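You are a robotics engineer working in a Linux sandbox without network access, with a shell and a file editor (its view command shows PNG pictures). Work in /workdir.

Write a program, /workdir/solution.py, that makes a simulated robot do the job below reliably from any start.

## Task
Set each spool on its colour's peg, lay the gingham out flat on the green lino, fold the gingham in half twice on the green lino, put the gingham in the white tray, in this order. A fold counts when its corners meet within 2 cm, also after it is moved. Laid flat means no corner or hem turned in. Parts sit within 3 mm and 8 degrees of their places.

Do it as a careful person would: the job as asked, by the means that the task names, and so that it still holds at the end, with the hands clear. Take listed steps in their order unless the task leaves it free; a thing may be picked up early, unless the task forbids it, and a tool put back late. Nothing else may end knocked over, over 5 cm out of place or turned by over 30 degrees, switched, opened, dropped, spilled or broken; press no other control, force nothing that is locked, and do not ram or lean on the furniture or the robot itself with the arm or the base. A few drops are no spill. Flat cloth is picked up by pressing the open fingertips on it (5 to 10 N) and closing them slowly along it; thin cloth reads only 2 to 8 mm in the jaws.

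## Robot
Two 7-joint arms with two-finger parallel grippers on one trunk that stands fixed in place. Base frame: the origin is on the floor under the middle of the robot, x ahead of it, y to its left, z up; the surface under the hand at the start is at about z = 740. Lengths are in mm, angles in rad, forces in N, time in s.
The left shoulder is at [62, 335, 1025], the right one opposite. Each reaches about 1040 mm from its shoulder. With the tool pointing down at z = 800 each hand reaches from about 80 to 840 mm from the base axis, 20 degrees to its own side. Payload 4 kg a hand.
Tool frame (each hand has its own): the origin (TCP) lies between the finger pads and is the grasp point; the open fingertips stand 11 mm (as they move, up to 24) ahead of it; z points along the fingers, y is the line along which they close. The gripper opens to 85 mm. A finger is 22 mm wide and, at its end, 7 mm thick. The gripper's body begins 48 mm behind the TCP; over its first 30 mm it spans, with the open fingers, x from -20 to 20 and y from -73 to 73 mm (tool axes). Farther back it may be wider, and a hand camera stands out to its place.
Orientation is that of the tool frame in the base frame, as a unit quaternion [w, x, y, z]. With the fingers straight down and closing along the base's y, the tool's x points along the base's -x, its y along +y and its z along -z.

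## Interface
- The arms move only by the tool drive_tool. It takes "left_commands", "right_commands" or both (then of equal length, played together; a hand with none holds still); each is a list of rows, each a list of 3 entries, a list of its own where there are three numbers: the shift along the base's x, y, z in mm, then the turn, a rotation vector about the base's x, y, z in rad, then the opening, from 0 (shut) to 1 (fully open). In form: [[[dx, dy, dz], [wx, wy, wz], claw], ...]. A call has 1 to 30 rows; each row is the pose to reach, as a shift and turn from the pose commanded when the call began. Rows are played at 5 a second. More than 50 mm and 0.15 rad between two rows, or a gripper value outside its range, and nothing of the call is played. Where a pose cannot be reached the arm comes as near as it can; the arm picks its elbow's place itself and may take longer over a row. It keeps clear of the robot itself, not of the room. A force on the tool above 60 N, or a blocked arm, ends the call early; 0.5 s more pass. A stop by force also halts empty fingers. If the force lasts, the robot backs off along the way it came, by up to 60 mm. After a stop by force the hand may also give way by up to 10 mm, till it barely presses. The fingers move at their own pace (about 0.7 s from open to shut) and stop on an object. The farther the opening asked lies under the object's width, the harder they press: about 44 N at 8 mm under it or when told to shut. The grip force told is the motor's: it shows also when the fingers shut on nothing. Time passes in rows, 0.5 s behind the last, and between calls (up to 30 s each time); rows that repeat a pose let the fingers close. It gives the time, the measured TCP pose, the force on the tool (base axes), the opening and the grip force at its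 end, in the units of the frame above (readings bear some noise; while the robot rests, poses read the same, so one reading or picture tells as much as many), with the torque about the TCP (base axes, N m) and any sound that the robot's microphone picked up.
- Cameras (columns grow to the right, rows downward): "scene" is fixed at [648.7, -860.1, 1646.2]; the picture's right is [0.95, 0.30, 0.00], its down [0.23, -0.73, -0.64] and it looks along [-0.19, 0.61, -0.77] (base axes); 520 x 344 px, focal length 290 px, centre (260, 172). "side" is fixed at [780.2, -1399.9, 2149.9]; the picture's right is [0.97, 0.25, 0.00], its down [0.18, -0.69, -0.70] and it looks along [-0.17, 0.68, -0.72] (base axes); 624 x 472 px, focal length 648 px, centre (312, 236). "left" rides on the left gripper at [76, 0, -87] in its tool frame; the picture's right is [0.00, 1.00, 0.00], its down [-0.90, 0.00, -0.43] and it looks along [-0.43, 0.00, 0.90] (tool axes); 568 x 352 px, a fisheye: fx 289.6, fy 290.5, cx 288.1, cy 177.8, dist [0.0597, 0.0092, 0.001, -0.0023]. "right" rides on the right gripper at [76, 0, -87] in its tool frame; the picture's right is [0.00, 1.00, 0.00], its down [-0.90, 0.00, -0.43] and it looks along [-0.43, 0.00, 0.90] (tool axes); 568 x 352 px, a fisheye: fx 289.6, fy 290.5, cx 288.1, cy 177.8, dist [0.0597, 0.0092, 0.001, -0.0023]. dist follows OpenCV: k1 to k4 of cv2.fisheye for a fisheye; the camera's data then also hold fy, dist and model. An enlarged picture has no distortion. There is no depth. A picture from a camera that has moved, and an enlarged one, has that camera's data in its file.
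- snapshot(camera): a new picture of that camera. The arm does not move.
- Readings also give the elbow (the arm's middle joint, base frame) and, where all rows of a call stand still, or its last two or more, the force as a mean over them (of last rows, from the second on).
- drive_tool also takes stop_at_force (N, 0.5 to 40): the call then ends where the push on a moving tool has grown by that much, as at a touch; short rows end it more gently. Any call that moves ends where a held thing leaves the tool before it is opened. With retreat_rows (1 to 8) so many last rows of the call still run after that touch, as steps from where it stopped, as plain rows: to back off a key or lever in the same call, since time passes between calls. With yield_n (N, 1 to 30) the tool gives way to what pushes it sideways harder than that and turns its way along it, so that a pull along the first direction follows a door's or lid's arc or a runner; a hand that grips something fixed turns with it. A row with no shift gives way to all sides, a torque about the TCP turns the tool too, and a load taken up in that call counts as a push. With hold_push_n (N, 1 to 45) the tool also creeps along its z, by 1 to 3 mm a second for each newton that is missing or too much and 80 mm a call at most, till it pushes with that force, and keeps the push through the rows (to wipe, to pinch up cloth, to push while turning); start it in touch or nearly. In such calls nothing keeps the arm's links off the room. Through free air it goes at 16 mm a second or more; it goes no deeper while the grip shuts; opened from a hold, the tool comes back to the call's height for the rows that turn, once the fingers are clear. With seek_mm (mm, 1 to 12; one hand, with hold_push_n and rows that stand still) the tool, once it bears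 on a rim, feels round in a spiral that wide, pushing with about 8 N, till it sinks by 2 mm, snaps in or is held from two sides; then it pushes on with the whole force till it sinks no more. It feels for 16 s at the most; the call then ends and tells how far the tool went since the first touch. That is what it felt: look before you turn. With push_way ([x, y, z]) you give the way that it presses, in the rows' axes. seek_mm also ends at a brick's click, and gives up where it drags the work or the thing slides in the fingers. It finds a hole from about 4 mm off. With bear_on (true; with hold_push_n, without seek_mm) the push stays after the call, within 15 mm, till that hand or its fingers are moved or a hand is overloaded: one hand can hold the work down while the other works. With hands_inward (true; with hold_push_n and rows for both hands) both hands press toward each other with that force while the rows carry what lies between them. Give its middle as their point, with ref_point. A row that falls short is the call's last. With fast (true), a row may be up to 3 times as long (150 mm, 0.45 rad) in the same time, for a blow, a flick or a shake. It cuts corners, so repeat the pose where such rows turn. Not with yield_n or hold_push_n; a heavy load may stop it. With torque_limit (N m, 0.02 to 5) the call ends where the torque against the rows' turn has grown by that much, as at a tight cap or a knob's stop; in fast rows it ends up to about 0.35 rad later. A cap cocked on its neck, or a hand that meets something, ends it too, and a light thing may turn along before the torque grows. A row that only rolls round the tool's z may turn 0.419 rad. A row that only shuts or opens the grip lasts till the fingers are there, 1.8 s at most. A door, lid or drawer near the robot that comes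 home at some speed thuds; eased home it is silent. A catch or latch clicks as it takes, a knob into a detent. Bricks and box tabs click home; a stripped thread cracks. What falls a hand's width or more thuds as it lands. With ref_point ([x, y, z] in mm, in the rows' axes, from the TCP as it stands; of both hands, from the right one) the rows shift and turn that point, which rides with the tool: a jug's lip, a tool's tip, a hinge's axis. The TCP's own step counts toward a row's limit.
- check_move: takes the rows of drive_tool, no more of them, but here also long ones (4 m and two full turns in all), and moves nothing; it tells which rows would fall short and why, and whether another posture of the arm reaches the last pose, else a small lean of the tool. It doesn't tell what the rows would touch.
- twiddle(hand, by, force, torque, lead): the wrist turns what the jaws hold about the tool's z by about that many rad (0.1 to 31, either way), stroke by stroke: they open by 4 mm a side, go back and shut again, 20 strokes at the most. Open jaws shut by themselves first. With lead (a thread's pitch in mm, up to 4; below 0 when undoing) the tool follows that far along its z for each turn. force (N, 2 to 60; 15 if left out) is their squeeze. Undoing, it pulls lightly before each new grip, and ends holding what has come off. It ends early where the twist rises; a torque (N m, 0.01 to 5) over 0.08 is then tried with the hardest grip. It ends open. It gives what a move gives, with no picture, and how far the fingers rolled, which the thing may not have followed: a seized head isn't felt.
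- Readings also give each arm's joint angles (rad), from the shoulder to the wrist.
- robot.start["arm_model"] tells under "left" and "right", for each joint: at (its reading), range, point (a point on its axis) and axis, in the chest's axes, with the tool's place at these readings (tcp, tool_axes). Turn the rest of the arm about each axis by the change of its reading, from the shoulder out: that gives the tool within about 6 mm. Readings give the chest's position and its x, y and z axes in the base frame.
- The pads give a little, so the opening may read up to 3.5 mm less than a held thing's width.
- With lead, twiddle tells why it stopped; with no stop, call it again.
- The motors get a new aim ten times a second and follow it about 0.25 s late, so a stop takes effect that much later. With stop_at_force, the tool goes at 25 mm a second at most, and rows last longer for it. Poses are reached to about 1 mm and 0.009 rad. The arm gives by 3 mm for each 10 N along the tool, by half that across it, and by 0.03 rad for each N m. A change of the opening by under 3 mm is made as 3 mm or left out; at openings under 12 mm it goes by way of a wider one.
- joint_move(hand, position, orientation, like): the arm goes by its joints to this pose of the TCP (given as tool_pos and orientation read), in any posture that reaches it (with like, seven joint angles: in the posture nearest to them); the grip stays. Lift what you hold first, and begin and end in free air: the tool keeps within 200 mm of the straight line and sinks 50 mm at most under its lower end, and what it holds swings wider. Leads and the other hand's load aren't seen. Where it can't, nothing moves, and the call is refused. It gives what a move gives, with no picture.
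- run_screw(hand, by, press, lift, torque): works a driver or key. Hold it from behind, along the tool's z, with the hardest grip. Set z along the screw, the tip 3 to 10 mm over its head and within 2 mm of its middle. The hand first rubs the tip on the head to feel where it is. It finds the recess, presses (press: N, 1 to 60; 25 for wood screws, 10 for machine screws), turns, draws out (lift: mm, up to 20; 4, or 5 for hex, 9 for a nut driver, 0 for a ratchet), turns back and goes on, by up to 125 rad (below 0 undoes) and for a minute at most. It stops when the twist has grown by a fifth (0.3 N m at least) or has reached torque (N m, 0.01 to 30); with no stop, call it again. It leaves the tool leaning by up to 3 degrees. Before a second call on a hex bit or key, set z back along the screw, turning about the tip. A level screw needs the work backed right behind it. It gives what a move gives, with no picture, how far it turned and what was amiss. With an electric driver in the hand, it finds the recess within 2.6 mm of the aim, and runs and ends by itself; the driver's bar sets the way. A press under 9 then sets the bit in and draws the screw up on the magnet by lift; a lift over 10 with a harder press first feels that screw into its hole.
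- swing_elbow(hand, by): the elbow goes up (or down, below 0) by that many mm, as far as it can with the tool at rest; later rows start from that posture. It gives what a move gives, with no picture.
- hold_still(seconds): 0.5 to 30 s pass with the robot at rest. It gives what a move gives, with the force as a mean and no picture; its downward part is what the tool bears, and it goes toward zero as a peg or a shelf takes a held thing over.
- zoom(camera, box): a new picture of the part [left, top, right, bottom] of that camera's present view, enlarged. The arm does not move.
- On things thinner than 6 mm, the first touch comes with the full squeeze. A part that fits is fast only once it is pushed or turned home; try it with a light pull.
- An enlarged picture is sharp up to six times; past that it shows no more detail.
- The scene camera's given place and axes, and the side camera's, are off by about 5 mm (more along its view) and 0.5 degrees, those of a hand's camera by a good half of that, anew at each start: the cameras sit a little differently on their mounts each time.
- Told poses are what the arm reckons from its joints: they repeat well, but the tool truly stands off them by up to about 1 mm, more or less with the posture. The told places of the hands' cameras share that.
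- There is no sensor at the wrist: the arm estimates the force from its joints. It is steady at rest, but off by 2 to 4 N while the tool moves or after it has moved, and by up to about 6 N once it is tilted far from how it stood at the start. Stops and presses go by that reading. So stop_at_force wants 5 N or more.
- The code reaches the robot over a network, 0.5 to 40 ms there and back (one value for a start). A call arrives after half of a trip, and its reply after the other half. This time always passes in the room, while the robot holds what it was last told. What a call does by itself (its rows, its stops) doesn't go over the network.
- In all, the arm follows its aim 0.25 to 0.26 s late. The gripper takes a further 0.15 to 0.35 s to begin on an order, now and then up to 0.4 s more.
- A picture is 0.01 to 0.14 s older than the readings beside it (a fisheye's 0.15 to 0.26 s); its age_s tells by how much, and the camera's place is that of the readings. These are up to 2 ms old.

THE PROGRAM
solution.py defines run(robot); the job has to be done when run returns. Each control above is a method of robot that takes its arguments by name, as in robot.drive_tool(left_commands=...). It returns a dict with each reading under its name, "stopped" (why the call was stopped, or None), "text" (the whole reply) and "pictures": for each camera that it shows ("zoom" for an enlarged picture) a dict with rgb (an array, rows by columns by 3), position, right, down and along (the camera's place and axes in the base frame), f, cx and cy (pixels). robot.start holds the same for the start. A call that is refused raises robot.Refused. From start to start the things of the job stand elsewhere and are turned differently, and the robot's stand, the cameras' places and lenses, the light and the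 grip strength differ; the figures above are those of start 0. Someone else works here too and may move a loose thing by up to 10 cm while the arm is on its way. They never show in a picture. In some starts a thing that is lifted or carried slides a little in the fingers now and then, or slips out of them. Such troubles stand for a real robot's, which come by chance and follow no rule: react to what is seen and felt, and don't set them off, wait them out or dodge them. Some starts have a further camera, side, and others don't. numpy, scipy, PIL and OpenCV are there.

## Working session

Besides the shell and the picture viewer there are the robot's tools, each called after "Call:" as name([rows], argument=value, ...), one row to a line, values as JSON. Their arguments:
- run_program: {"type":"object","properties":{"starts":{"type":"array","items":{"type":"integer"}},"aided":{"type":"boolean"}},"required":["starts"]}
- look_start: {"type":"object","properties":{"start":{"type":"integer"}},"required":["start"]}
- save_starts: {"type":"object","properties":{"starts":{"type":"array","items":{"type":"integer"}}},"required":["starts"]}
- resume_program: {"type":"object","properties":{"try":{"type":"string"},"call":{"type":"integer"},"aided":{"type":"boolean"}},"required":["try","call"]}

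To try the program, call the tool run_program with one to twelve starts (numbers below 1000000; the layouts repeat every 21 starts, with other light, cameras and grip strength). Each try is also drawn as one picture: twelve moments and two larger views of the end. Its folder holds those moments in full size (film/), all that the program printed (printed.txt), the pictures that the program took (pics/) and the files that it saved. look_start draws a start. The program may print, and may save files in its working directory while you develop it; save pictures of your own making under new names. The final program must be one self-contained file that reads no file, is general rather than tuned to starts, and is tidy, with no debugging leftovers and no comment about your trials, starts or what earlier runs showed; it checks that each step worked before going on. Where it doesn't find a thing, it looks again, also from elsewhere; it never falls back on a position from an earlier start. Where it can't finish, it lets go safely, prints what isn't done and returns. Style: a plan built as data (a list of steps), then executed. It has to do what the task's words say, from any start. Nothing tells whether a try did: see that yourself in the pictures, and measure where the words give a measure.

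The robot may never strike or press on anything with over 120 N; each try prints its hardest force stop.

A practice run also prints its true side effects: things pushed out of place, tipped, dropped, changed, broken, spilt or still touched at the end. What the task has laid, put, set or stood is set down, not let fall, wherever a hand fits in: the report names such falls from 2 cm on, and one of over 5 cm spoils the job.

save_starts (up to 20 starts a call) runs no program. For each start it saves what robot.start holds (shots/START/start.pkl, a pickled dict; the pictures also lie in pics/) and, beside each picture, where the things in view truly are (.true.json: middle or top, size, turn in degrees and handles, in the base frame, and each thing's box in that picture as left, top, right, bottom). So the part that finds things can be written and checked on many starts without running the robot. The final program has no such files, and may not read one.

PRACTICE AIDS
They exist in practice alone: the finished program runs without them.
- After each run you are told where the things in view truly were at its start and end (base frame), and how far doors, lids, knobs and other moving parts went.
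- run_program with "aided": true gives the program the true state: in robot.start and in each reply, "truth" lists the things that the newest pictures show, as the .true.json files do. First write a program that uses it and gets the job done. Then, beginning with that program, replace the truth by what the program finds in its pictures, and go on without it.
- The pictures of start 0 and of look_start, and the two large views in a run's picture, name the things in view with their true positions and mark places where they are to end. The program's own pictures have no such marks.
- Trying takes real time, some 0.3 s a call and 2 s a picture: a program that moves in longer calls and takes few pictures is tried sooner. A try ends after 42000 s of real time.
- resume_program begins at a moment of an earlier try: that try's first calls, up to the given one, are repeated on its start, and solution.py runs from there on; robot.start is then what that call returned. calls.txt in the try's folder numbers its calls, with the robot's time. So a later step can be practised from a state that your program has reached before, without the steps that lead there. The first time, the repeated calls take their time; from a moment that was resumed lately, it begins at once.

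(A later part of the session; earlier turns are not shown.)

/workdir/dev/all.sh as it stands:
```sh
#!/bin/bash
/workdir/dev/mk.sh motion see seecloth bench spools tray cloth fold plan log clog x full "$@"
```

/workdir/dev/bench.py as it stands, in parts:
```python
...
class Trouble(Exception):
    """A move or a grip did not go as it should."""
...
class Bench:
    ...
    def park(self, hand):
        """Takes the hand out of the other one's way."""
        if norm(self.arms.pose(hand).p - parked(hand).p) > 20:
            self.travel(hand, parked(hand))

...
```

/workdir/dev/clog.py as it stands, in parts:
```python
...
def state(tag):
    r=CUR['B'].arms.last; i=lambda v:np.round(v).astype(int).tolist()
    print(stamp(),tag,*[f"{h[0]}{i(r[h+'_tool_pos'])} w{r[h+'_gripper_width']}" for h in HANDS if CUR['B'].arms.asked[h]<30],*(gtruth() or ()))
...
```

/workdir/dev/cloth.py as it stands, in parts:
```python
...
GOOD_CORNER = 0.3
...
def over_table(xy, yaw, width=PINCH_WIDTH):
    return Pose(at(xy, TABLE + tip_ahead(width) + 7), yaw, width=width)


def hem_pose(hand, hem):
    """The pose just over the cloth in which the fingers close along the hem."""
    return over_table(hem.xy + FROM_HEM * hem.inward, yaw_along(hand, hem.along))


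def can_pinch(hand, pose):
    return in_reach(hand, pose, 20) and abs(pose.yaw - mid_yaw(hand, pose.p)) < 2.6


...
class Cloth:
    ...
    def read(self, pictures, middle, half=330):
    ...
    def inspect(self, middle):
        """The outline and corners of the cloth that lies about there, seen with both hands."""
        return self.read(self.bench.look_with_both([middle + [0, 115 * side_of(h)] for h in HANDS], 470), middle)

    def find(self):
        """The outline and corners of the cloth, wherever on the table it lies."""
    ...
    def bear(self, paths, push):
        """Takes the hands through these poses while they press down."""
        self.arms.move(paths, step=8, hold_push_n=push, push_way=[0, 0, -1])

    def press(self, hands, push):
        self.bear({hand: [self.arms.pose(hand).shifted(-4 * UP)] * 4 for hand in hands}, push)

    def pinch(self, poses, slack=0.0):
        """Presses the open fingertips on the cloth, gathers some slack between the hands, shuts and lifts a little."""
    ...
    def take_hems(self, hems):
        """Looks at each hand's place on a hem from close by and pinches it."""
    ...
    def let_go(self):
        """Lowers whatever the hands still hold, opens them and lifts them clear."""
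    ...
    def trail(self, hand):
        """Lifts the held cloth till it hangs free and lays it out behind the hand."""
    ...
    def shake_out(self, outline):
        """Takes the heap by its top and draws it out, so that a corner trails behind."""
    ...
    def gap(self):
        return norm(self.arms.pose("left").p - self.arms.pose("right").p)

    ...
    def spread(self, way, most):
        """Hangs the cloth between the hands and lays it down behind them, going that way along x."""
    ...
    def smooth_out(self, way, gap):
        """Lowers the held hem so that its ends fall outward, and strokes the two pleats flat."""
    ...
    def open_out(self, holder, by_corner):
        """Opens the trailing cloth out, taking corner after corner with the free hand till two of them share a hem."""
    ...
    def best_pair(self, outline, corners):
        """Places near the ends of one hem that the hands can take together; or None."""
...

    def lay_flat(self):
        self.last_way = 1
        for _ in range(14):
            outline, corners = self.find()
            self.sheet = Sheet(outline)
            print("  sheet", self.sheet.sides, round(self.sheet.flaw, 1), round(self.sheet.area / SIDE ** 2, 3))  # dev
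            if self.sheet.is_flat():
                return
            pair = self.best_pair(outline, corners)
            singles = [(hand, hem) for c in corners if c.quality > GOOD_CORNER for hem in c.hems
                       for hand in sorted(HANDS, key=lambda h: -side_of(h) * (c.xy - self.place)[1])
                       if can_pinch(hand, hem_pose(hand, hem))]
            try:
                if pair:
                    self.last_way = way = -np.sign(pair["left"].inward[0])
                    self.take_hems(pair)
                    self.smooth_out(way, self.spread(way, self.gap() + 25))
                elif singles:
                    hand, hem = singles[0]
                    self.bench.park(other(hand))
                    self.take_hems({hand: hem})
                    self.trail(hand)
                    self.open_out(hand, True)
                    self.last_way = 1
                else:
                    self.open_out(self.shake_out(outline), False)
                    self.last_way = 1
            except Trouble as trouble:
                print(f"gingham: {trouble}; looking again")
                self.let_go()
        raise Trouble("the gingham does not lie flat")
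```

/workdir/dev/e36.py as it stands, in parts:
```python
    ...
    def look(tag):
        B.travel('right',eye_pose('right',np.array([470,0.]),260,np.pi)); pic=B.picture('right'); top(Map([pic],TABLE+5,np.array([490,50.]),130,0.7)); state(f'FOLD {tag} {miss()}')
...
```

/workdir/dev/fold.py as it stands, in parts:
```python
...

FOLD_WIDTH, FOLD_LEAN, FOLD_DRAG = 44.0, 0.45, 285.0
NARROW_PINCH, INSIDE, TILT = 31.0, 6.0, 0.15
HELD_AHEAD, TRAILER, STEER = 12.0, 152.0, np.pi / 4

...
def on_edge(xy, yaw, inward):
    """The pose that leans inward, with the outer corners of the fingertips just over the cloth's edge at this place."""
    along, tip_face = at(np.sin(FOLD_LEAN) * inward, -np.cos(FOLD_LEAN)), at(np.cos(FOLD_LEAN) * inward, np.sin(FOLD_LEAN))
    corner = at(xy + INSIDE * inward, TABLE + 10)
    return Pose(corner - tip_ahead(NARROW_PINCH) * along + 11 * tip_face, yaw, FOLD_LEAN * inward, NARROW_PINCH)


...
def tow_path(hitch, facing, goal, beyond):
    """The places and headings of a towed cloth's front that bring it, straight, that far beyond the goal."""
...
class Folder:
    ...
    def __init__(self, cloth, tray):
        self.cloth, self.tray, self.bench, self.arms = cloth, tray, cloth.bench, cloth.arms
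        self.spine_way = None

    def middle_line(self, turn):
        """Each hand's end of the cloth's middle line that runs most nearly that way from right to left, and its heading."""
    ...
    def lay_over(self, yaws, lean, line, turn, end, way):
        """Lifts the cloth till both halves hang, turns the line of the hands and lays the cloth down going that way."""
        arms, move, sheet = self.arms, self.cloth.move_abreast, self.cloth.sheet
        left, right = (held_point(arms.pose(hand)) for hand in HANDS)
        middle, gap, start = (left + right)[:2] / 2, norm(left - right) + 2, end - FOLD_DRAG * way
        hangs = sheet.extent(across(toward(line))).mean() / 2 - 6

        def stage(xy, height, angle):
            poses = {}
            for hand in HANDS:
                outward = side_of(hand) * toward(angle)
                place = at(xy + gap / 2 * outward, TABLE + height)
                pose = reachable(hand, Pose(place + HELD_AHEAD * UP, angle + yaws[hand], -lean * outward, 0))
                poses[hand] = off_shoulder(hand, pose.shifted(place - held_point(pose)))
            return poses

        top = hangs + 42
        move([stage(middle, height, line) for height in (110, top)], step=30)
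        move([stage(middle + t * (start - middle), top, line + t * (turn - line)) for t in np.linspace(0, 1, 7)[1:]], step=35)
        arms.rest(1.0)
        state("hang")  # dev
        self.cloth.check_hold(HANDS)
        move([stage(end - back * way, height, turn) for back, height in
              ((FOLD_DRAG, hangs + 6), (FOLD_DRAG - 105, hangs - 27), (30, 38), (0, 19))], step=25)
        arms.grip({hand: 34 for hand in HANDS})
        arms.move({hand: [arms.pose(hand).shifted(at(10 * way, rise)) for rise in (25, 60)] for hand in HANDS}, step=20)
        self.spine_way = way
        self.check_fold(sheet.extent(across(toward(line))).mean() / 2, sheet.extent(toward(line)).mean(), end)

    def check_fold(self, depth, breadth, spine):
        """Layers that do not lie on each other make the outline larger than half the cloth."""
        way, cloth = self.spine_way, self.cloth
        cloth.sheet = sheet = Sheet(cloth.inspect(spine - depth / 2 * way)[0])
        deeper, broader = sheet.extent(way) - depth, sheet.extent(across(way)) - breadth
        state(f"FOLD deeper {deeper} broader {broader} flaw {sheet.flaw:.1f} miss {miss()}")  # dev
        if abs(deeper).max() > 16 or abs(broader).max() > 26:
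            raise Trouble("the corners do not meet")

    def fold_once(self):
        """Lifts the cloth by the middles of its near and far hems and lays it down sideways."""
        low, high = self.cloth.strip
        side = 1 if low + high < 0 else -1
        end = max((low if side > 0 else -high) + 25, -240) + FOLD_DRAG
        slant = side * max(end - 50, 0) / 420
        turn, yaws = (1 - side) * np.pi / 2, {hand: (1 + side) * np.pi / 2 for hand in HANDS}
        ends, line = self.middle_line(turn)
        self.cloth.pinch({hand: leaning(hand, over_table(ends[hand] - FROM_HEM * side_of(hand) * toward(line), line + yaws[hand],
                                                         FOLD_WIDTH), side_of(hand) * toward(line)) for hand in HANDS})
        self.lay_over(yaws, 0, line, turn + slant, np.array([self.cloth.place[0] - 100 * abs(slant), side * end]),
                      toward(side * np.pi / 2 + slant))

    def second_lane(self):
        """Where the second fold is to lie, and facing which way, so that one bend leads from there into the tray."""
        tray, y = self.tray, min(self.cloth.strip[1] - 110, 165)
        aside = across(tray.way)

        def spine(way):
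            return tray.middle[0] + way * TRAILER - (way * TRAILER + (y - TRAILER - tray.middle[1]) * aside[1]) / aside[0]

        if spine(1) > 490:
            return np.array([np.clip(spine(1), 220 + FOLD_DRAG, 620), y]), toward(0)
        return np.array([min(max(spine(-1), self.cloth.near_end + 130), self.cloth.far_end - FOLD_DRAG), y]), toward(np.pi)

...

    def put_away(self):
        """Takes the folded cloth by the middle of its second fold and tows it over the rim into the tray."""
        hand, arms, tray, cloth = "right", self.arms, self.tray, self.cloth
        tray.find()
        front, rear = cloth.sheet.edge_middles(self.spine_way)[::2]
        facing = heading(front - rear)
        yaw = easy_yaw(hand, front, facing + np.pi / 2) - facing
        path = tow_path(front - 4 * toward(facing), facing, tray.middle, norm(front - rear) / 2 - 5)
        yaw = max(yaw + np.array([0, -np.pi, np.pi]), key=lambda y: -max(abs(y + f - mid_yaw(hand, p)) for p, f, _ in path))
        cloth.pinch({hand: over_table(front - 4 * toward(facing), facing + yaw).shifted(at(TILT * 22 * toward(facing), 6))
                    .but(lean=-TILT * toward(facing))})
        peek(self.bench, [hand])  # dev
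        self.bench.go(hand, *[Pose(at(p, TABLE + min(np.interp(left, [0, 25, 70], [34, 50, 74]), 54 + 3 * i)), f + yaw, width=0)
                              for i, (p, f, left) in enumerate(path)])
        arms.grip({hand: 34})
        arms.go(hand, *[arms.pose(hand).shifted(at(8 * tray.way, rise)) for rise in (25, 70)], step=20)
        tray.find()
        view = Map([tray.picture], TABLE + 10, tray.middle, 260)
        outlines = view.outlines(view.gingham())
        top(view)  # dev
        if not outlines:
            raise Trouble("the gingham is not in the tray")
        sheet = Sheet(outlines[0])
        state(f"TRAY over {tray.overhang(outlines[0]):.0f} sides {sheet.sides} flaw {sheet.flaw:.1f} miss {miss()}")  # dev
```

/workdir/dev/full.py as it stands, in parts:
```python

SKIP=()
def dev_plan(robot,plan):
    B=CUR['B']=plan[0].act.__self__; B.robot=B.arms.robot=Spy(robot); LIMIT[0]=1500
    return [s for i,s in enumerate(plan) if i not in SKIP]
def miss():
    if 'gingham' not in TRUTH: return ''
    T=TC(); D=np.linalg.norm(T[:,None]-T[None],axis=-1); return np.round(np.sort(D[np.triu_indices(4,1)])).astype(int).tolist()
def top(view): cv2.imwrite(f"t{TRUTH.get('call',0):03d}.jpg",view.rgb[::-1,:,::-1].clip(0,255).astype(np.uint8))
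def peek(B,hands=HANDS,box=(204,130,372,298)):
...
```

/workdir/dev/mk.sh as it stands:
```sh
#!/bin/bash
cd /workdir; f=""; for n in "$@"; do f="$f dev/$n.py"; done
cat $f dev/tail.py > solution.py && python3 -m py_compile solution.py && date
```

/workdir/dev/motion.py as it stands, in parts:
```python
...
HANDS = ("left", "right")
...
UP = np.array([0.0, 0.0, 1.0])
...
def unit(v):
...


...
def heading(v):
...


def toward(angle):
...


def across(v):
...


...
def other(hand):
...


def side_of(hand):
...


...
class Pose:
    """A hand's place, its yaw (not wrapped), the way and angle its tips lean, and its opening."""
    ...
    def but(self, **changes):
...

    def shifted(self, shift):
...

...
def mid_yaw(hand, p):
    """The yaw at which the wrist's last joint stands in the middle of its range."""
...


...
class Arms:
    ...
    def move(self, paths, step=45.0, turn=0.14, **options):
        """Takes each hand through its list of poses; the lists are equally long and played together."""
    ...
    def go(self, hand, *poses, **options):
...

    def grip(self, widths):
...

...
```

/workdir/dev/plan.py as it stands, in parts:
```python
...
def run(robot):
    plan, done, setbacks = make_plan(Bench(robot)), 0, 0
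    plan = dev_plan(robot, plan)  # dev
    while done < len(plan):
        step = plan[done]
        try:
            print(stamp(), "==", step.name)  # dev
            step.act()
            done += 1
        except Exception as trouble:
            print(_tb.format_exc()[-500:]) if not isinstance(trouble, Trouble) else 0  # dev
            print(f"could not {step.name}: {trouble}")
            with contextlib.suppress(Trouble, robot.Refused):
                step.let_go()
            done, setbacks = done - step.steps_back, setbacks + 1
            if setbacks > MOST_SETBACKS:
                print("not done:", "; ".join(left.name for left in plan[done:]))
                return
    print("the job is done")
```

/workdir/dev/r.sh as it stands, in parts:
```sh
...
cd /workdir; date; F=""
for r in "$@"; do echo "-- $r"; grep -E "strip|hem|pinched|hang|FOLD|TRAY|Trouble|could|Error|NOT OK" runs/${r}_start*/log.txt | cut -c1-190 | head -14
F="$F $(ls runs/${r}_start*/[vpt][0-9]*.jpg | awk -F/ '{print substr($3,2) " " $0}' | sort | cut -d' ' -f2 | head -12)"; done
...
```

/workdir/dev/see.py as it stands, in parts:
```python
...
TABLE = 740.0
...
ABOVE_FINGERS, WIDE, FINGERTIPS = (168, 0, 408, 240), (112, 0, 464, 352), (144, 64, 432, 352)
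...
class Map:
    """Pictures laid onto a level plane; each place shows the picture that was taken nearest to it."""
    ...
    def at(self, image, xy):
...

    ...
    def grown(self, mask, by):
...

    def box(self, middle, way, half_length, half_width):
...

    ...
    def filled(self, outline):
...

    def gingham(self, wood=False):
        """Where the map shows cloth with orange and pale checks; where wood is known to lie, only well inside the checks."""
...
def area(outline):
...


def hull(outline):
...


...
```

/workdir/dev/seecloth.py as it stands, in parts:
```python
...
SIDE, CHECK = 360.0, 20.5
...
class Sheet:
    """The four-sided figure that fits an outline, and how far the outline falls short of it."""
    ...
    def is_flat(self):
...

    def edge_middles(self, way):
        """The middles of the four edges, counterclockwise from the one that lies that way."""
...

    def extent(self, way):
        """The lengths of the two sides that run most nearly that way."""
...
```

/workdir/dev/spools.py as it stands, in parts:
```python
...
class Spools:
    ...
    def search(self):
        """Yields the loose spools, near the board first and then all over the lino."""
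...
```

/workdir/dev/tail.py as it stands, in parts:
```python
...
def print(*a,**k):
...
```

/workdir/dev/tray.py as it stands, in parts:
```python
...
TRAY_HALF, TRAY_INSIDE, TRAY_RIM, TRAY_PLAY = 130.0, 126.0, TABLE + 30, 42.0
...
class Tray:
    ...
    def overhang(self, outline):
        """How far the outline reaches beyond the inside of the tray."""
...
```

View /workdir/runs/072_start8/t053.jpg

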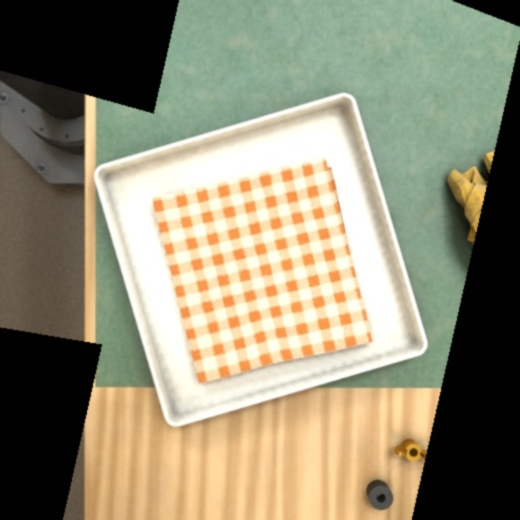

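```bash
cd /workdir && python3 - <<'P'
s=open('dev/fold.py').read()
s=s.replace('''FOLD_WIDTH, FOLD_LEAN, FOLD_DRAG = 44.0, 0.45, 285.0
NARROW_PINCH, INSIDE, TILT = 31.0, 6.0, 0.15
''','''FOLD_WIDTH, NARROW_PINCH, FOLD_LEAN = 44.0, 31.0, 0.3
FOLD_DRAG, FOLD_STROKE = 285.0, 20.0
TOW_TILT = 0.15
''')
s=s.replace("xy + INSIDE * inward","xy + 5 * inward")
s=s.replace('''        self.spine_way = None

''','''        self.spine_way = self.depth = self.breadth = None

''',1)
s=s.replace('''        hangs = sheet.extent(across(toward(line))).mean() / 2 - 6
''','''        self.depth, self.breadth = sheet.extent(across(toward(line))).mean() / 2, sheet.extent(toward(line)).mean()
        self.spine_way, hangs = way, self.depth - 6
''')
a=s.index("        move([stage(end - back * way"); b=s.index("    def fold_once")
s=s[:a]+'''        move([stage(end - back * way, height, turn) for back, height in
              ((FOLD_DRAG, hangs + 6), (FOLD_DRAG - 105, hangs - 27), (FOLD_STROKE + 25, 38), (FOLD_STROKE - 5, 19))], step=25)
        state(f"laid {miss()}")  # dev
        arms.grip({hand: 34 for hand in HANDS})
        self.cloth.press(HANDS, 3)
        self.cloth.bear({hand: [arms.pose(hand).shifted(at(FOLD_STROKE * way, 0))] for hand in HANDS}, 3)
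        arms.move({hand: [arms.pose(hand).shifted(at(8 * way, rise)) for rise in (25, 60)] for hand in HANDS}, step=20)
        self.check_fold(self.cloth.inspect(end - self.depth / 2 * way)[0])

    def check_fold(self, outline):
        """Layers that do not lie on each other make the outline larger than half the cloth."""
        self.cloth.sheet = sheet = Sheet(outline)
        deeper, broader = sheet.extent(self.spine_way) - self.depth, sheet.extent(across(self.spine_way)) - self.breadth
        state(f"FOLD deeper {deeper} broader {broader} flaw {sheet.flaw:.1f} miss {miss()}")  # dev
        if abs(deeper).max() > 16 or abs(broader).max() > 26:
            raise Trouble("the corners do not meet")

'''+s[b:]
s=s.replace("min(self.cloth.strip[1] - 110, 165)","min(self.cloth.strip[1] - 120, 165)")
s=s[:s.index("    def put_away")]+'''    def find_square(self, near):
        """The outline of the folded cloth that lies about there, on the lino or in the tray."""
        tray = self.tray
        view = Map([self.bench.look("right", near, 400, box=WIDE)], TABLE + 6, near, 230)
        in_tray, at_tray = (view.box(tray.middle, tray.way, half, half) for half in (TRAY_INSIDE, TRAY_HALF + 22))
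        white = np.percentile(view.saturation[in_tray & view.seen], 25) if (in_tray & view.seen).any() else 0
        cloth = view.gingham((self.bench.table.at(self.cloth.wood, view.xy) > 0.5) & ~in_tray)
        cloth &= ~at_tray | (view.saturation > white + 0.11)
        outlines = view.outlines(view.grown(view.grown(view.grown(view.grown(cloth, -2), 10), -20), 12))
        top(view)  # dev
        if not outlines or area(outlines[0]) < 100 ** 2:
            raise Trouble("the folded gingham is not where it was")
        return hull(view.xy[cloth & view.grown(view.filled(outlines[0]), 5)])

    def tow(self):
        """Takes the folded cloth by the middle of its second fold and draws it over the rim into the tray."""
        hand, arms, tray = "right", self.arms, self.tray
        front, rear = self.cloth.sheet.edge_middles(self.spine_way)[::2]
        facing, hitch = heading(front - rear), front - 4 * unit(front - rear)
        path = tow_path(hitch, facing, tray.middle, self.depth / 2 - 10)
        if not path:
            raise Trouble("the gingham lies askew on the tray")
        roll = min(np.pi / 2 * np.arange(-5, 6, 2), key=lambda r: max(abs(f + r - mid_yaw(hand, p)) for p, f, _ in path))
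        pose = over_table(hitch + 22 * TOW_TILT * toward(facing), facing + roll).but(lean=-TOW_TILT * toward(facing))
        try:
            self.cloth.pinch({hand: pose.shifted(8 * UP)})
            peek(self.bench, [hand])  # dev
            self.bench.go(hand, *[Pose(at(p, TABLE + min(np.interp(left, [0, 25, 70], [34, 50, 74]), 54 + 3 * i)), f + roll, width=0)
                                  for i, (p, f, left) in enumerate(path)])
        except Trouble as trouble:
            print(f"towing the gingham: {trouble}; looking again")
        end = arms.pose(hand)
        self.spine_way = toward(end.yaw - roll)
        arms.grip({hand: 34})
        arms.go(hand, *[arms.pose(hand).shifted(at(8 * self.spine_way, rise)) for rise in (25, 70)], step=20)
        return end.p[:2] - self.depth / 2 * self.spine_way

    def put_away(self):
        near = self.cloth.sheet.middle
        for _ in range(5):
            self.tray.find()
            outline = self.find_square(near)
            self.check_fold(outline)
            state(f"TRAY over {self.tray.overhang(outline):.0f}")  # dev
            if self.tray.overhang(outline) < 0:
                return
            near = self.tow()
        raise Trouble("the gingham is not inside the tray")
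'''
open('dev/fold.py','w').write(s)

s=open('dev/cloth.py').read()
a=s.index("    def lay_flat")
s=s[:a]+'''    def lay_flat(self):
        """Spreads the cloth by a hem again and again; where that gains nothing, opens it out anew from a corner."""
        self.last_way, widest, idle = 1, 0, 0
        for attempt in range(14):
            outline, corners = self.find()
            self.sheet = Sheet(outline)
            print("  sheet", self.sheet.sides, round(self.sheet.flaw, 1), round(self.sheet.area / SIDE ** 2, 3))  # dev
            if self.sheet.is_flat():
                return
            idle = 0 if self.sheet.area > 1.015 * widest else idle + 1
            widest = max(widest, self.sheet.area)
            pair = self.best_pair(outline, corners) if idle < (2 if widest < 0.95 * SIDE ** 2 else 4) else None
            singles = [(hand, hem) for c in corners if c.quality > GOOD_CORNER for hem in c.hems[:1 + (c.quality < 2)]
                       for hand in sorted(HANDS, key=lambda h: -side_of(h) * (c.xy - self.place)[1])
                       if can_pinch(hand, hem_pose(hand, hem))]
            try:
                if pair:
                    self.last_way = way = -np.sign(pair["left"].inward[0])
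                    self.take_hems(pair)
                    self.smooth_out(way, self.spread(way, self.gap() + 25))
                    continue
                self.last_way, widest = 1, 0
                if singles:
                    hand, hem = singles[attempt % len(singles) if idle else 0]
                    self.bench.park(other(hand))
                    self.take_hems({hand: hem})
                    self.trail(hand)
                    self.open_out(hand, True)
                else:
                    self.open_out(self.shake_out(outline), False)
            except Trouble as trouble:
                print(f"gingham: {trouble}; looking again")
                self.let_go()
        raise Trouble("the gingham does not lie flat")
'''.replace("c.hems[:1 + (c.quality < 2)]","c.hems")
open('dev/cloth.py','w').write(s)
P
grep -n -A6 "^def hull\|^def area\|^def centroid" dev/see.py; cat dev/t4.py; cat dev/spools.py
```

```text
153:def area(outline):
154-    return cv2.contourArea(outline.astype(np.float32))
155-
156-
157:def hull(outline):
158-    return cv2.convexHull(outline.astype(np.float32))[:, 0].astype(float)
159-
160-
161:def centroid(outline):
162-    moments = cv2.moments(outline.astype(np.float32))
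163-    return np.array([moments["m10"], moments["m01"]]) / max(moments["m00"], 1e-6)
164-
165-
166-# ---------------------------------------------------------------- finding pegs and spools
167-
import sys,json,glob,cv2,numpy as np
sys.path.insert(0,'/workdir/dev'); import lay
src=''.join(open(f'/workdir/dev/{n}.py').read() for n in 'motion see seecloth bench spools tray cloth fold'.split()); exec(src)
def load(f):
    d=json.load(open(f[:-3]+'json')); d['rgb']=cv2.imread(f)[:,:,::-1]; return Picture(d)
for r in sorted(glob.glob('/workdir/runs/018_start*')+glob.glob('/workdir/runs/019_start*')):
    P=[load(f) for f in sorted(glob.glob(r+'/pics/*zoom.png'))[:4]]; s=int(r.split('start')[-1]); L,tr,a,*_=lay.layout(s)
    t=Map(P,TABLE,(540,-85),np.array([400,640]),2.0); lino=t.filled(hull(t.outlines(t.grown(t.grown(t.lino,-8),8))[0]))
    d=t.distance(~whiteness(t))*lino; b=t.xy[np.unravel_index(d.argmax(),d.shape)]
    f=fit_tray(Map(P,TRAY_RIM,b,290),b); print(s,d.max().round(),b-tr,f and ((f[0]-tr).round(1),round(np.degrees(heading(f[1])+np.pi/2-a),1)))
class C: pass
for s in range(21):
    L,tr,a,rim,edge,c=lay.layout(s); T=C(); T.way=toward(a-np.pi/2); n=min(445-(edge-rim),42)*(edge-rim<430); T.middle=tr+n*T.way
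    K=C(); K.strip=(rim-n,edge); K.near_end=L[0]-290; K.far_end=min(L[0]+245,780); K.bench=K.arms=None
    F=Folder(K,T); e,w=F.second_lane(); p=tow_path(e,heading(w),T.middle,88); xs=np.array([q[0] for q in p])
    last=max(i for i in range(1,len(p)) if abs(p[i][1]-p[i-1][1])>0.02)
    print(s,e.round(),w.round(),len(p),'mis',round(np.degrees(wrap(p[-1][1]-heading(T.way)))),'centre',(p[-1][0]-88*toward(p[-1][1])-T.middle).round(),'straight',round(p[last][2]),'x-L',(xs[:,0].min()-L[0]).round(),(xs[:,0].max()-L[0]).round())


# ---------------------------------------------------------------- the spools

TURNING_LEAN = 0.52


class Grasp:
    """A pose that takes a spool, the spool's middle then, and what can be done with that hold."""

    def __init__(self, hand, middle, yaw, lean, ahead, width, use, liking=0.0, axis_turn=0.0):
        self.lean, self.width, self.use, self.liking, self.axis_turn = lean, width, use, liking, axis_turn
        pose = Pose(middle, easy_yaw(hand, middle, yaw, 2 * np.pi), lean * toward(yaw), width)
        self.pose = pose.shifted(-pose.axes @ ahead)
        self.in_hand = np.array(ahead, float)

    def holding(self, middle, yaw, lean=None):
        """The pose that brings the held spool's middle there."""
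        pose = Pose(middle, yaw, (self.lean if lean is None else lean) * toward(yaw), 0)
        return pose.shifted(-pose.axes @ self.in_hand)


class Spools:
    """Sets the spools on their pegs with the hand that is nearer to the stand."""

    def __init__(self, bench):
        self.bench, self.arms, self.done = bench, bench.arms, set()
        self.hand, self.row, self.board = "left", None, None

    def look_for_pegs(self, xy):
        picture = self.bench.look(self.hand, xy, 380, np.pi / 2, WIDE)
        holes = find_holes(Map([picture], STAND_TOP + SPOOL_LENGTH, xy, 260))
        return find_pegs(Map([picture], STAND_TOP, xy, 300, 1.5), holes)

    def find_stand(self):
        """Finds the pegs and notes which of them bear a spool."""
        bench = self.bench
        rough = self.row or find_pegs(Map(bench.overview, STAND_TOP, (540, -85), np.array([400, 640]), 2.0))
        places = [(x, y) for y in (300, 100, -100) for x in (440, 640)]
        for xy in ([rough[2][1]] if rough else []) + places:
            row = self.look_for_pegs(xy)
            if row and norm(row[2][1] - xy) > 40:
                row = self.look_for_pegs(row[2][1])
            names = [name for name, _ in self.row or row or []]
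            if not row or set(names) != set(COLOURS):
                continue
            self.row = [(name, p) for name, (_, p) in zip(names, row)]
            self.done = {name for name, (bare, _) in zip(names, row) if not bare}
            self.pegs, self.stand, self.way = dict(self.row), row[2][1], unit(row[-1][1] - row[0][1])
            if self.board is None:
                view, beside = bench.table, np.array(list(self.pegs.values()))
                side = min((1, -1), key=lambda s: view.at(view.lino, beside + s * 75 * across(self.way)).mean())
                self.board = self.stand + side * 40 * across(self.way)
            return
        raise Trouble("the pegs are not in sight")

    def off_board(self, xy):
        """The shortest way from the board to this place."""
        axes = np.array([self.way, across(self.way)])
        local = axes @ (xy - self.board)
        return (local - np.clip(local, [-155, -80], [155, 80])) @ axes

    def spools_in(self, picture, xy, half):
        tops, sides = (Map([picture], TABLE + z, xy, half) for z in (48, 19))
        lying = find_lying(sides)
        standing = [Spool(p) for p in find_holes(tops)
                    if all(norm(picture.onto(at(p, tops.z), sides.z) - s.xy) > 25 for s in lying)]
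        barred = sides.box(self.stand, self.way, 152, 38) | sides.grown(sides.gingham(), -18)
        return [s for s in standing + lying if sides.at(barred, s.xy) < 0.5 and self.bench.on_lino(s.xy, 20)]

    def search(self):
        """Yields the loose spools, near the board first and then all over the lino."""
        front = unit(self.board - self.stand)
        places = [self.board + x * self.way + 45 * front for x in (-110, 110)]
        wider = [p for p in self.board + lattice(np.arange(-300, 601, 200), np.arange(-650, 201, 200))
                 if self.bench.on_lino(p, 40) and norm(p - SHOULDER[self.hand][:2]) < 780]
        for xy in places + sorted(wider, key=lambda p: norm(p - self.board)):
            found = self.spools_in(self.bench.look(self.hand, xy, 380), xy, 220)
            yield from sorted(found, key=lambda s: (s.axis is not None, norm(s.xy - xy)))

    def look_closely(self, xy):
        """The spool that is now nearest to this place, seen from straight above, and the room around it."""
        for _ in range(3):
            picture = self.bench.look(self.hand, xy, 270)
            found = self.spools_in(picture, xy, 130)
            if not found:
                break
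            spool = min(found, key=lambda s: norm(s.xy - xy))
            if norm(spool.xy - xy) > 25:
                xy = spool.xy
                continue
            view = Map([picture] + self.bench.overview, TABLE + 15, xy, 200)
            board = view.box(self.board, self.way, 155, 80)
            cloth = view.gingham()
            things = view.grown(view.grown(~view.lino & ~view.grown(board, 8) & ~view.grown(cloth, 5), -2), 2)
            things = (things | view.grown(cloth, -20)) & ~spool.footprint(view, 8) & self.bench.on_lino(view.xy, -12)
            others = [s.footprint(view) for s in found if s is not spool]
            row = view.box(self.stand, self.way, 135, 15)
            levels = {BOARD_TOP + 1: board, STAND_TOP + 1: view.box(self.stand, self.way, 148, 28),
                      BOARD_TOP + SPOOL_LENGTH + 2: np.any(others + [things], 0), STAND_TOP + SPOOL_LENGTH + 2: row}
            return spool, view, {height: view.distance(mask) for height, mask in levels.items()}
        raise Trouble("a spool is no longer where it was seen")

    def grasps(self, spool):
        """The ways to take this spool."""
        off = self.off_board(spool.xy)
        floor = BOARD_TOP if norm(off) < 7 else TABLE
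        if spool.axis is None:
            may_lean = 7 <= norm(off) < 40
            middle = at(spool.xy - may_lean * 5 * unit(off), floor + SPOOL_LENGTH / 2)
            for yaw, lean in lattice(np.arange(24) * np.pi / 12, (0.25, 0.42)):
                ahead = np.array([6 * np.sin(lean), 0, 8 + 6 * np.cos(lean)])
                liking = -8 * lean - may_lean * 12 * abs(unit(off) @ across(toward(yaw)))
                yield Grasp(self.hand, middle, yaw, lean, ahead, 44 + 4 * may_lean, "move" if may_lean else "peg", liking)
            return
        middle = at(spool.xy, floor + SPOOL_RADIUS)
        for yaw in heading(spool.axis) + np.array([0, np.pi]):
            yield Grasp(self.hand, middle, yaw, TURNING_LEAN, (0, 0, 15.5), 42, "stand", 6)
            for lean in (0, 0.25, -0.25):
                yield Grasp(self.hand, middle, yaw, lean, (0, 0, 13), 42, "lay", -4 * abs(lean), np.pi / 2)
                yield Grasp(self.hand, middle, yaw + np.pi / 2, lean, (0, 0, 24), 54, "lay", -2 - 4 * abs(lean))

    def choose(self, spool, view, levels):
        """The best grasp and the room it has."""
        options = []
        for grasp in self.grasps(spool):
            twist = abs(grasp.pose.yaw - mid_yaw(self.hand, spool.xy))
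            if twist < 2.5 and in_reach(self.hand, grasp.pose):
                room = clearance(view, levels, grasp.pose)
                options.append((2 * min(room, 7) + 0.05 * min(room, 30) + grasp.liking - 0.5 * twist, room, grasp))
        if not options:
            raise Trouble("a spool is out of reach")
        return max(options, key=lambda option: option[0])[:0:-1]

    def take(self, grasp):
        bench, hand = self.bench, self.hand
        back = -grasp.pose.axes[:, 2] if grasp.use == "stand" else UP
        bench.travel(hand, grasp.pose.shifted(42 * back))
        if not self.arms.go(hand, grasp.pose, stop_at_force=9) and norm(self.arms.pose(hand).p - grasp.pose.p) > 4:
            raise Trouble("the fingers met something")
        self.arms.grip({hand: 0})
        if not grasp.width - 23 < self.arms.opening(hand) < grasp.width - 5:
            self.arms.grip({hand: grasp.width})
            raise Trouble("the fingers missed the spool")

    def carry(self, goal):
        self.bench.travel(self.hand, goal, STAND_TOP + SPOOL_LENGTH + 48)
        if self.arms.opening(self.hand) < 20:
            raise Trouble("the spool slipped out")

    def let_go(self, grasp, back=UP):
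        self.arms.grip({self.hand: grasp.width + 4})
        self.bench.go(self.hand, self.arms.pose(self.hand).shifted(50 * back), step=25)

    def find_room(self, spool):
        """A place on the lino that is free just now and where the hand can lie low."""
        bench = self.bench

        def best(view):
            reach = np.linalg.norm(view.xy - SHOULDER[self.hand][:2], axis=-1)
            allowed = (reach > 535) & (reach < 610) & (view.xy[..., 0] > 400)
            return bench.free_place(view, spool.xy, allowed, spool.footprint(view, 20))

        place = best(bench.table)
        return best(Map([bench.look(self.hand, place, 380, box=WIDE)] + bench.overview, TABLE, place, 220, 2.0))

    def set_down(self, grasp, place):
        """Sets the held spool down, upright if the hold allows it."""
        bench, hand = self.bench, self.hand
        floor = BOARD_TOP if norm(self.off_board(place)) < 7 else TABLE
        middle = at(place, floor + (SPOOL_RADIUS if grasp.use == "lay" else SPOOL_LENGTH / 2))
        yaw = mid_yaw(hand, place)
        if grasp.use == "stand":
            pose = grasp.holding(middle, yaw, TURNING_LEAN - np.pi / 2)
            self.carry(grasp.holding(middle + 90 * UP, yaw, 0))
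            bench.go(hand, pose.shifted(70 * UP), pose.shifted(40 * UP), pose.shifted(16 * UP))
        else:
            pose = grasp.holding(middle, grasp.pose.yaw if grasp.use == "peg" else yaw + grasp.axis_turn)
            self.carry(pose.shifted(18 * UP))
        self.arms.go(hand, pose.shifted(-10 * UP), stop_at_force=6)
        self.let_go(grasp, unit(UP - pose.axes[:, 2]))

    def set_on_peg(self, grasp):
        """Names the held spool's colour and sets it on that peg; False if it is still in the hand."""
        bench, hand = self.bench, self.hand
        now = self.arms.pose(hand)
        bench.go(hand, within_reach(hand, now.but(p=at(now.p, CLEAR_Z))))
        picture, now = bench.picture(hand, FINGERTIPS), self.arms.pose(hand)
        colour = thread_colour(picture, now.p + now.axes @ grasp.in_hand - UP * SPOOL_LENGTH / 2)
        if colour in self.done:
            return False
        yaw = easy_yaw(hand, self.pegs[colour], heading(self.way))
        self.carry(within_reach(hand, grasp.holding(at(self.pegs[colour], PEG_TOP + 52), yaw)))
        peg = find_disc(bench.picture(hand, FINGERTIPS), self.pegs[colour])
        if peg is None:
            return False
        seated = grasp.holding(at(peg, STAND_TOP + SPOOL_LENGTH / 2), yaw)
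        bench.go(hand, seated.shifted(UP * (PEG_TOP - STAND_TOP + 12)), step=20)
        self.arms.go(hand, seated.shifted(-8 * UP), stop_at_force=7)
        if self.arms.pose(hand).p[2] > seated.p[2] + 16:
            self.arms.go(hand, *[self.arms.pose(hand)] * 3, hold_push_n=8, seek_mm=5, push_way=[0, 0, -1])
        print(stamp(), "seated", colour, self.arms.pose(hand).p - seated.p)  # dev
        if self.arms.pose(hand).p[2] > seated.p[2] + 16:
            return False
        self.let_go(grasp)
        self.done.add(colour)
        return True

    def handle(self, xy, fussy):
        """Works on the spool at this place till it is on its peg; False if it has too little room as yet."""
        place = None
        for _ in range(5):
            spool, view, levels = self.look_closely(xy)
            grasp, room = self.choose(spool, view, levels)
            note(self, spool, grasp, room)  # dev
            if room < 2 and fussy:
                return False
            if grasp.use != "peg" and place is None:
                place, xy = self.find_room(spool), spool.xy
                continue
            self.take(grasp)
            if grasp.use != "peg":
                self.set_down(grasp, place)
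                xy = place
            elif self.set_on_peg(grasp):
                return True
            else:
                self.set_down(grasp, spool.xy)
                self.find_stand()
                break
        raise Trouble("a spool would not go on its peg")

    def recover(self):
        """Sets down what the hand may still hold and lifts it clear."""
        hand = self.hand
        if self.arms.asked[hand] == 0 and self.arms.opening(hand) > 20:
            self.arms.go(hand, self.arms.pose(hand).shifted(-150 * UP), stop_at_force=6)
            self.arms.grip({hand: self.arms.opening(hand) + 16})
        self.arms.go(hand, within_reach(hand, self.arms.pose(hand).shifted(70 * UP)))
        self.bench.go_home()

    def set_all(self):
        self.bench.park(other(self.hand))
        self.find_stand()
        for _ in range(len(COLOURS) + 7):
            if len(self.done) == len(COLOURS):
                return
            try:
                put_off = []
                for spool in itertools.islice(self.search(), len(COLOURS) - len(self.done)):
                    if self.handle(spool.xy, True):
                        break
                    put_off.append(spool)
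                else:
                    if not put_off:
                        raise Trouble("no loose spool is in sight")
                    self.handle(put_off[0].xy, False)
            except Trouble as trouble:
                print(f"spools: {trouble}; looking again")
                self.recover()
            if len(self.done) == len(COLOURS):
                self.find_stand()
        if len(self.done) < len(COLOURS):
            raise Trouble("not on their pegs: " + ", ".join(c for c in COLOURS if c not in self.done))
```

```bash
cd /workdir && python3 - <<'P'
s=open('dev/fold.py').read()
s=s.replace("        return hull(view.xy[cloth & view.grown(view.filled(outlines[0]), 5)])","        return view.outlines(view.filled(hull(view.xy[cloth & view.grown(view.filled(outlines[0]), 5)])))[0]")
open('dev/fold.py','w').write(s)
P
sed -i 's/LIMIT\[0\]=1500/LIMIT[0]=1000/' dev/full.py
cat > dev/sum.py <<'E'
import sys,glob,re
# compact summary of a batch: python3 dev/sum.py RUN_FIRST RUN_LAST
a,b=int(sys.argv[1]),int(sys.argv[-1])
for d in sorted(glob.glob('/workdir/runs/*_start*'),key=lambda d:(d.split('/')[-1][:3],int(d.split('start')[-1]))):
    n=d.split('/')[-1]
    if not a<=int(n[:3])<=b: continue
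    out=[]; t=''
    try: L=open(d+'/log.txt').read().split('\n')
    except OSError: continue
    for l in L:
        m=re.match(r'\[(\d+) t(\d+)\]',l)
        if m: c,t=m.groups()
        if '==' in l[:20]: out.append(f"|{l.split('== ')[1].split()[0]}@{t}") if l.split('== ')[1].split()[0] in('make','lay','fold','put','take') else 0
        elif l.startswith('  sheet'): w=l.split(); out.append(f"s{float(w[-1])*100:.0f}/{float(w[-2]):.0f}")
        elif 'FOLD' in l:
            m=re.search(r'deeper \[(.*?)\] broader \[(.*?)\] flaw (\S+) miss \[(.*?)\]',l)
            if m: f=lambda s:','.join(f'{float(v):.0f}' for v in s.split()); v=[int(x) for x in m[4].split(',')]; out.append(f"F(d{f(m[1])} b{f(m[2])} f{float(m[3]):.0f})={v[1] if v[-1]>200 else v[-1]}")
        elif 'TRAY over' in l: out.append('T'+l.split()[4])
        elif ' heap' in l: out.append('heap')
        elif 'trailed' in l: out.append('tr')
        elif ' taut' in l: out.append('^')
        elif 'NOT OK' in l: out.append(f'NOK{c}')
        elif 'looking again' in l or l.startswith(('could not','not done','ABORT','the job','Traceback')) or 'Error' in l: out.append(f"<{c}:{l.replace('; looking again','')[:60]}>")
    print(n,'L%d'%(int(n.split('start')[1])%21),' '.join(out),f't{t}')
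E
python3 dev/t4.py | tail -21; dev/all.sh
```

```text
0 [383.  55.] [-1.  0.] 31 mis 3 centre [-0. -0.] straight 213 x-L -228.0 -82.0
1 [474. 105.] [-1.  0.] 28 mis 3 centre [-0.  0.] straight 221 x-L -137.0 -81.0
2 [432. 105.] [-1.  0.] 32 mis 3 centre [-0. -0.] straight 253 x-L -228.0 -101.0
3 [422.   5.] [-1.  0.] 32 mis 2 centre [-0.  0.] straight 293 x-L -188.0 -132.0
4 [409.  55.] [-1.  0.] 31 mis 2 centre [-0.  0.] straight 280 x-L -152.0 -96.0
5 [406. -45.] [-1.  0.] 30 mis 3 centre [-0.  1.] straight 239 x-L -154.0 -65.0
6 [409.  55.] [-1.  0.] 30 mis 3 centre [-0. -0.] straight 210 x-L -201.0 -85.0
7 [450.   5.] [-1.  0.] 28 mis 3 centre [-0.  1.] straight 200 x-L -160.0 -104.0
8 [430.  55.] [-1.  0.] 31 mis -6 centre [-0.  0.] straight 220 x-L -230.0 -97.0
9 [380.  55.] [-1.  0.] 31 mis 1 centre [-0. -0.] straight 225 x-L -230.0 -106.0
10 [517. 105.] [1. 0.] 31 mis -4 centre [ 0. -0.] straight 180 x-L -138.0 47.0
11 [454. -45.] [-1.  0.] 29 mis 3 centre [-0. -0.] straight 216 x-L -206.0 -145.0
12 [380. 105.] [-1.  0.] 32 mis -3 centre [-0. -0.] straight 230 x-L -230.0 -69.0
13 [384.   5.] [-1.  0.] 31 mis 3 centre [-0. -0.] straight 230 x-L -177.0 -66.0
14 [330. 105.] [-1.  0.] 31 mis 2 centre [-0. -0.] straight 212 x-L -230.0 -75.0
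15 [429.  55.] [-1.  0.] 30 mis 3 centre [-0. -0.] straight 234 x-L -181.0 -106.0
16 [429. 105.] [-1.  0.] 32 mis 3 centre [-0. -0.] straight 273 x-L -131.0 -65.0
17 [505. -45.] [1. 0.] 29 mis -4 centre [ 0. -0.] straight 218 x-L -92.0 -15.0
18 [435.   5.] [-1.  0.] 29 mis 3 centre [-0.  0.] straight 251 x-L -125.0 -69.0
19 [394. 155.] [-1.  0.] 32 mis 2 centre [-0.  0.] straight 284 x-L -166.0 -110.0
20 [482.  55.] [-1.  0.] 30 mis 3 centre [-0.  0.] straight 239 x-L -128.0 -72.0
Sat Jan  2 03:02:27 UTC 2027
```

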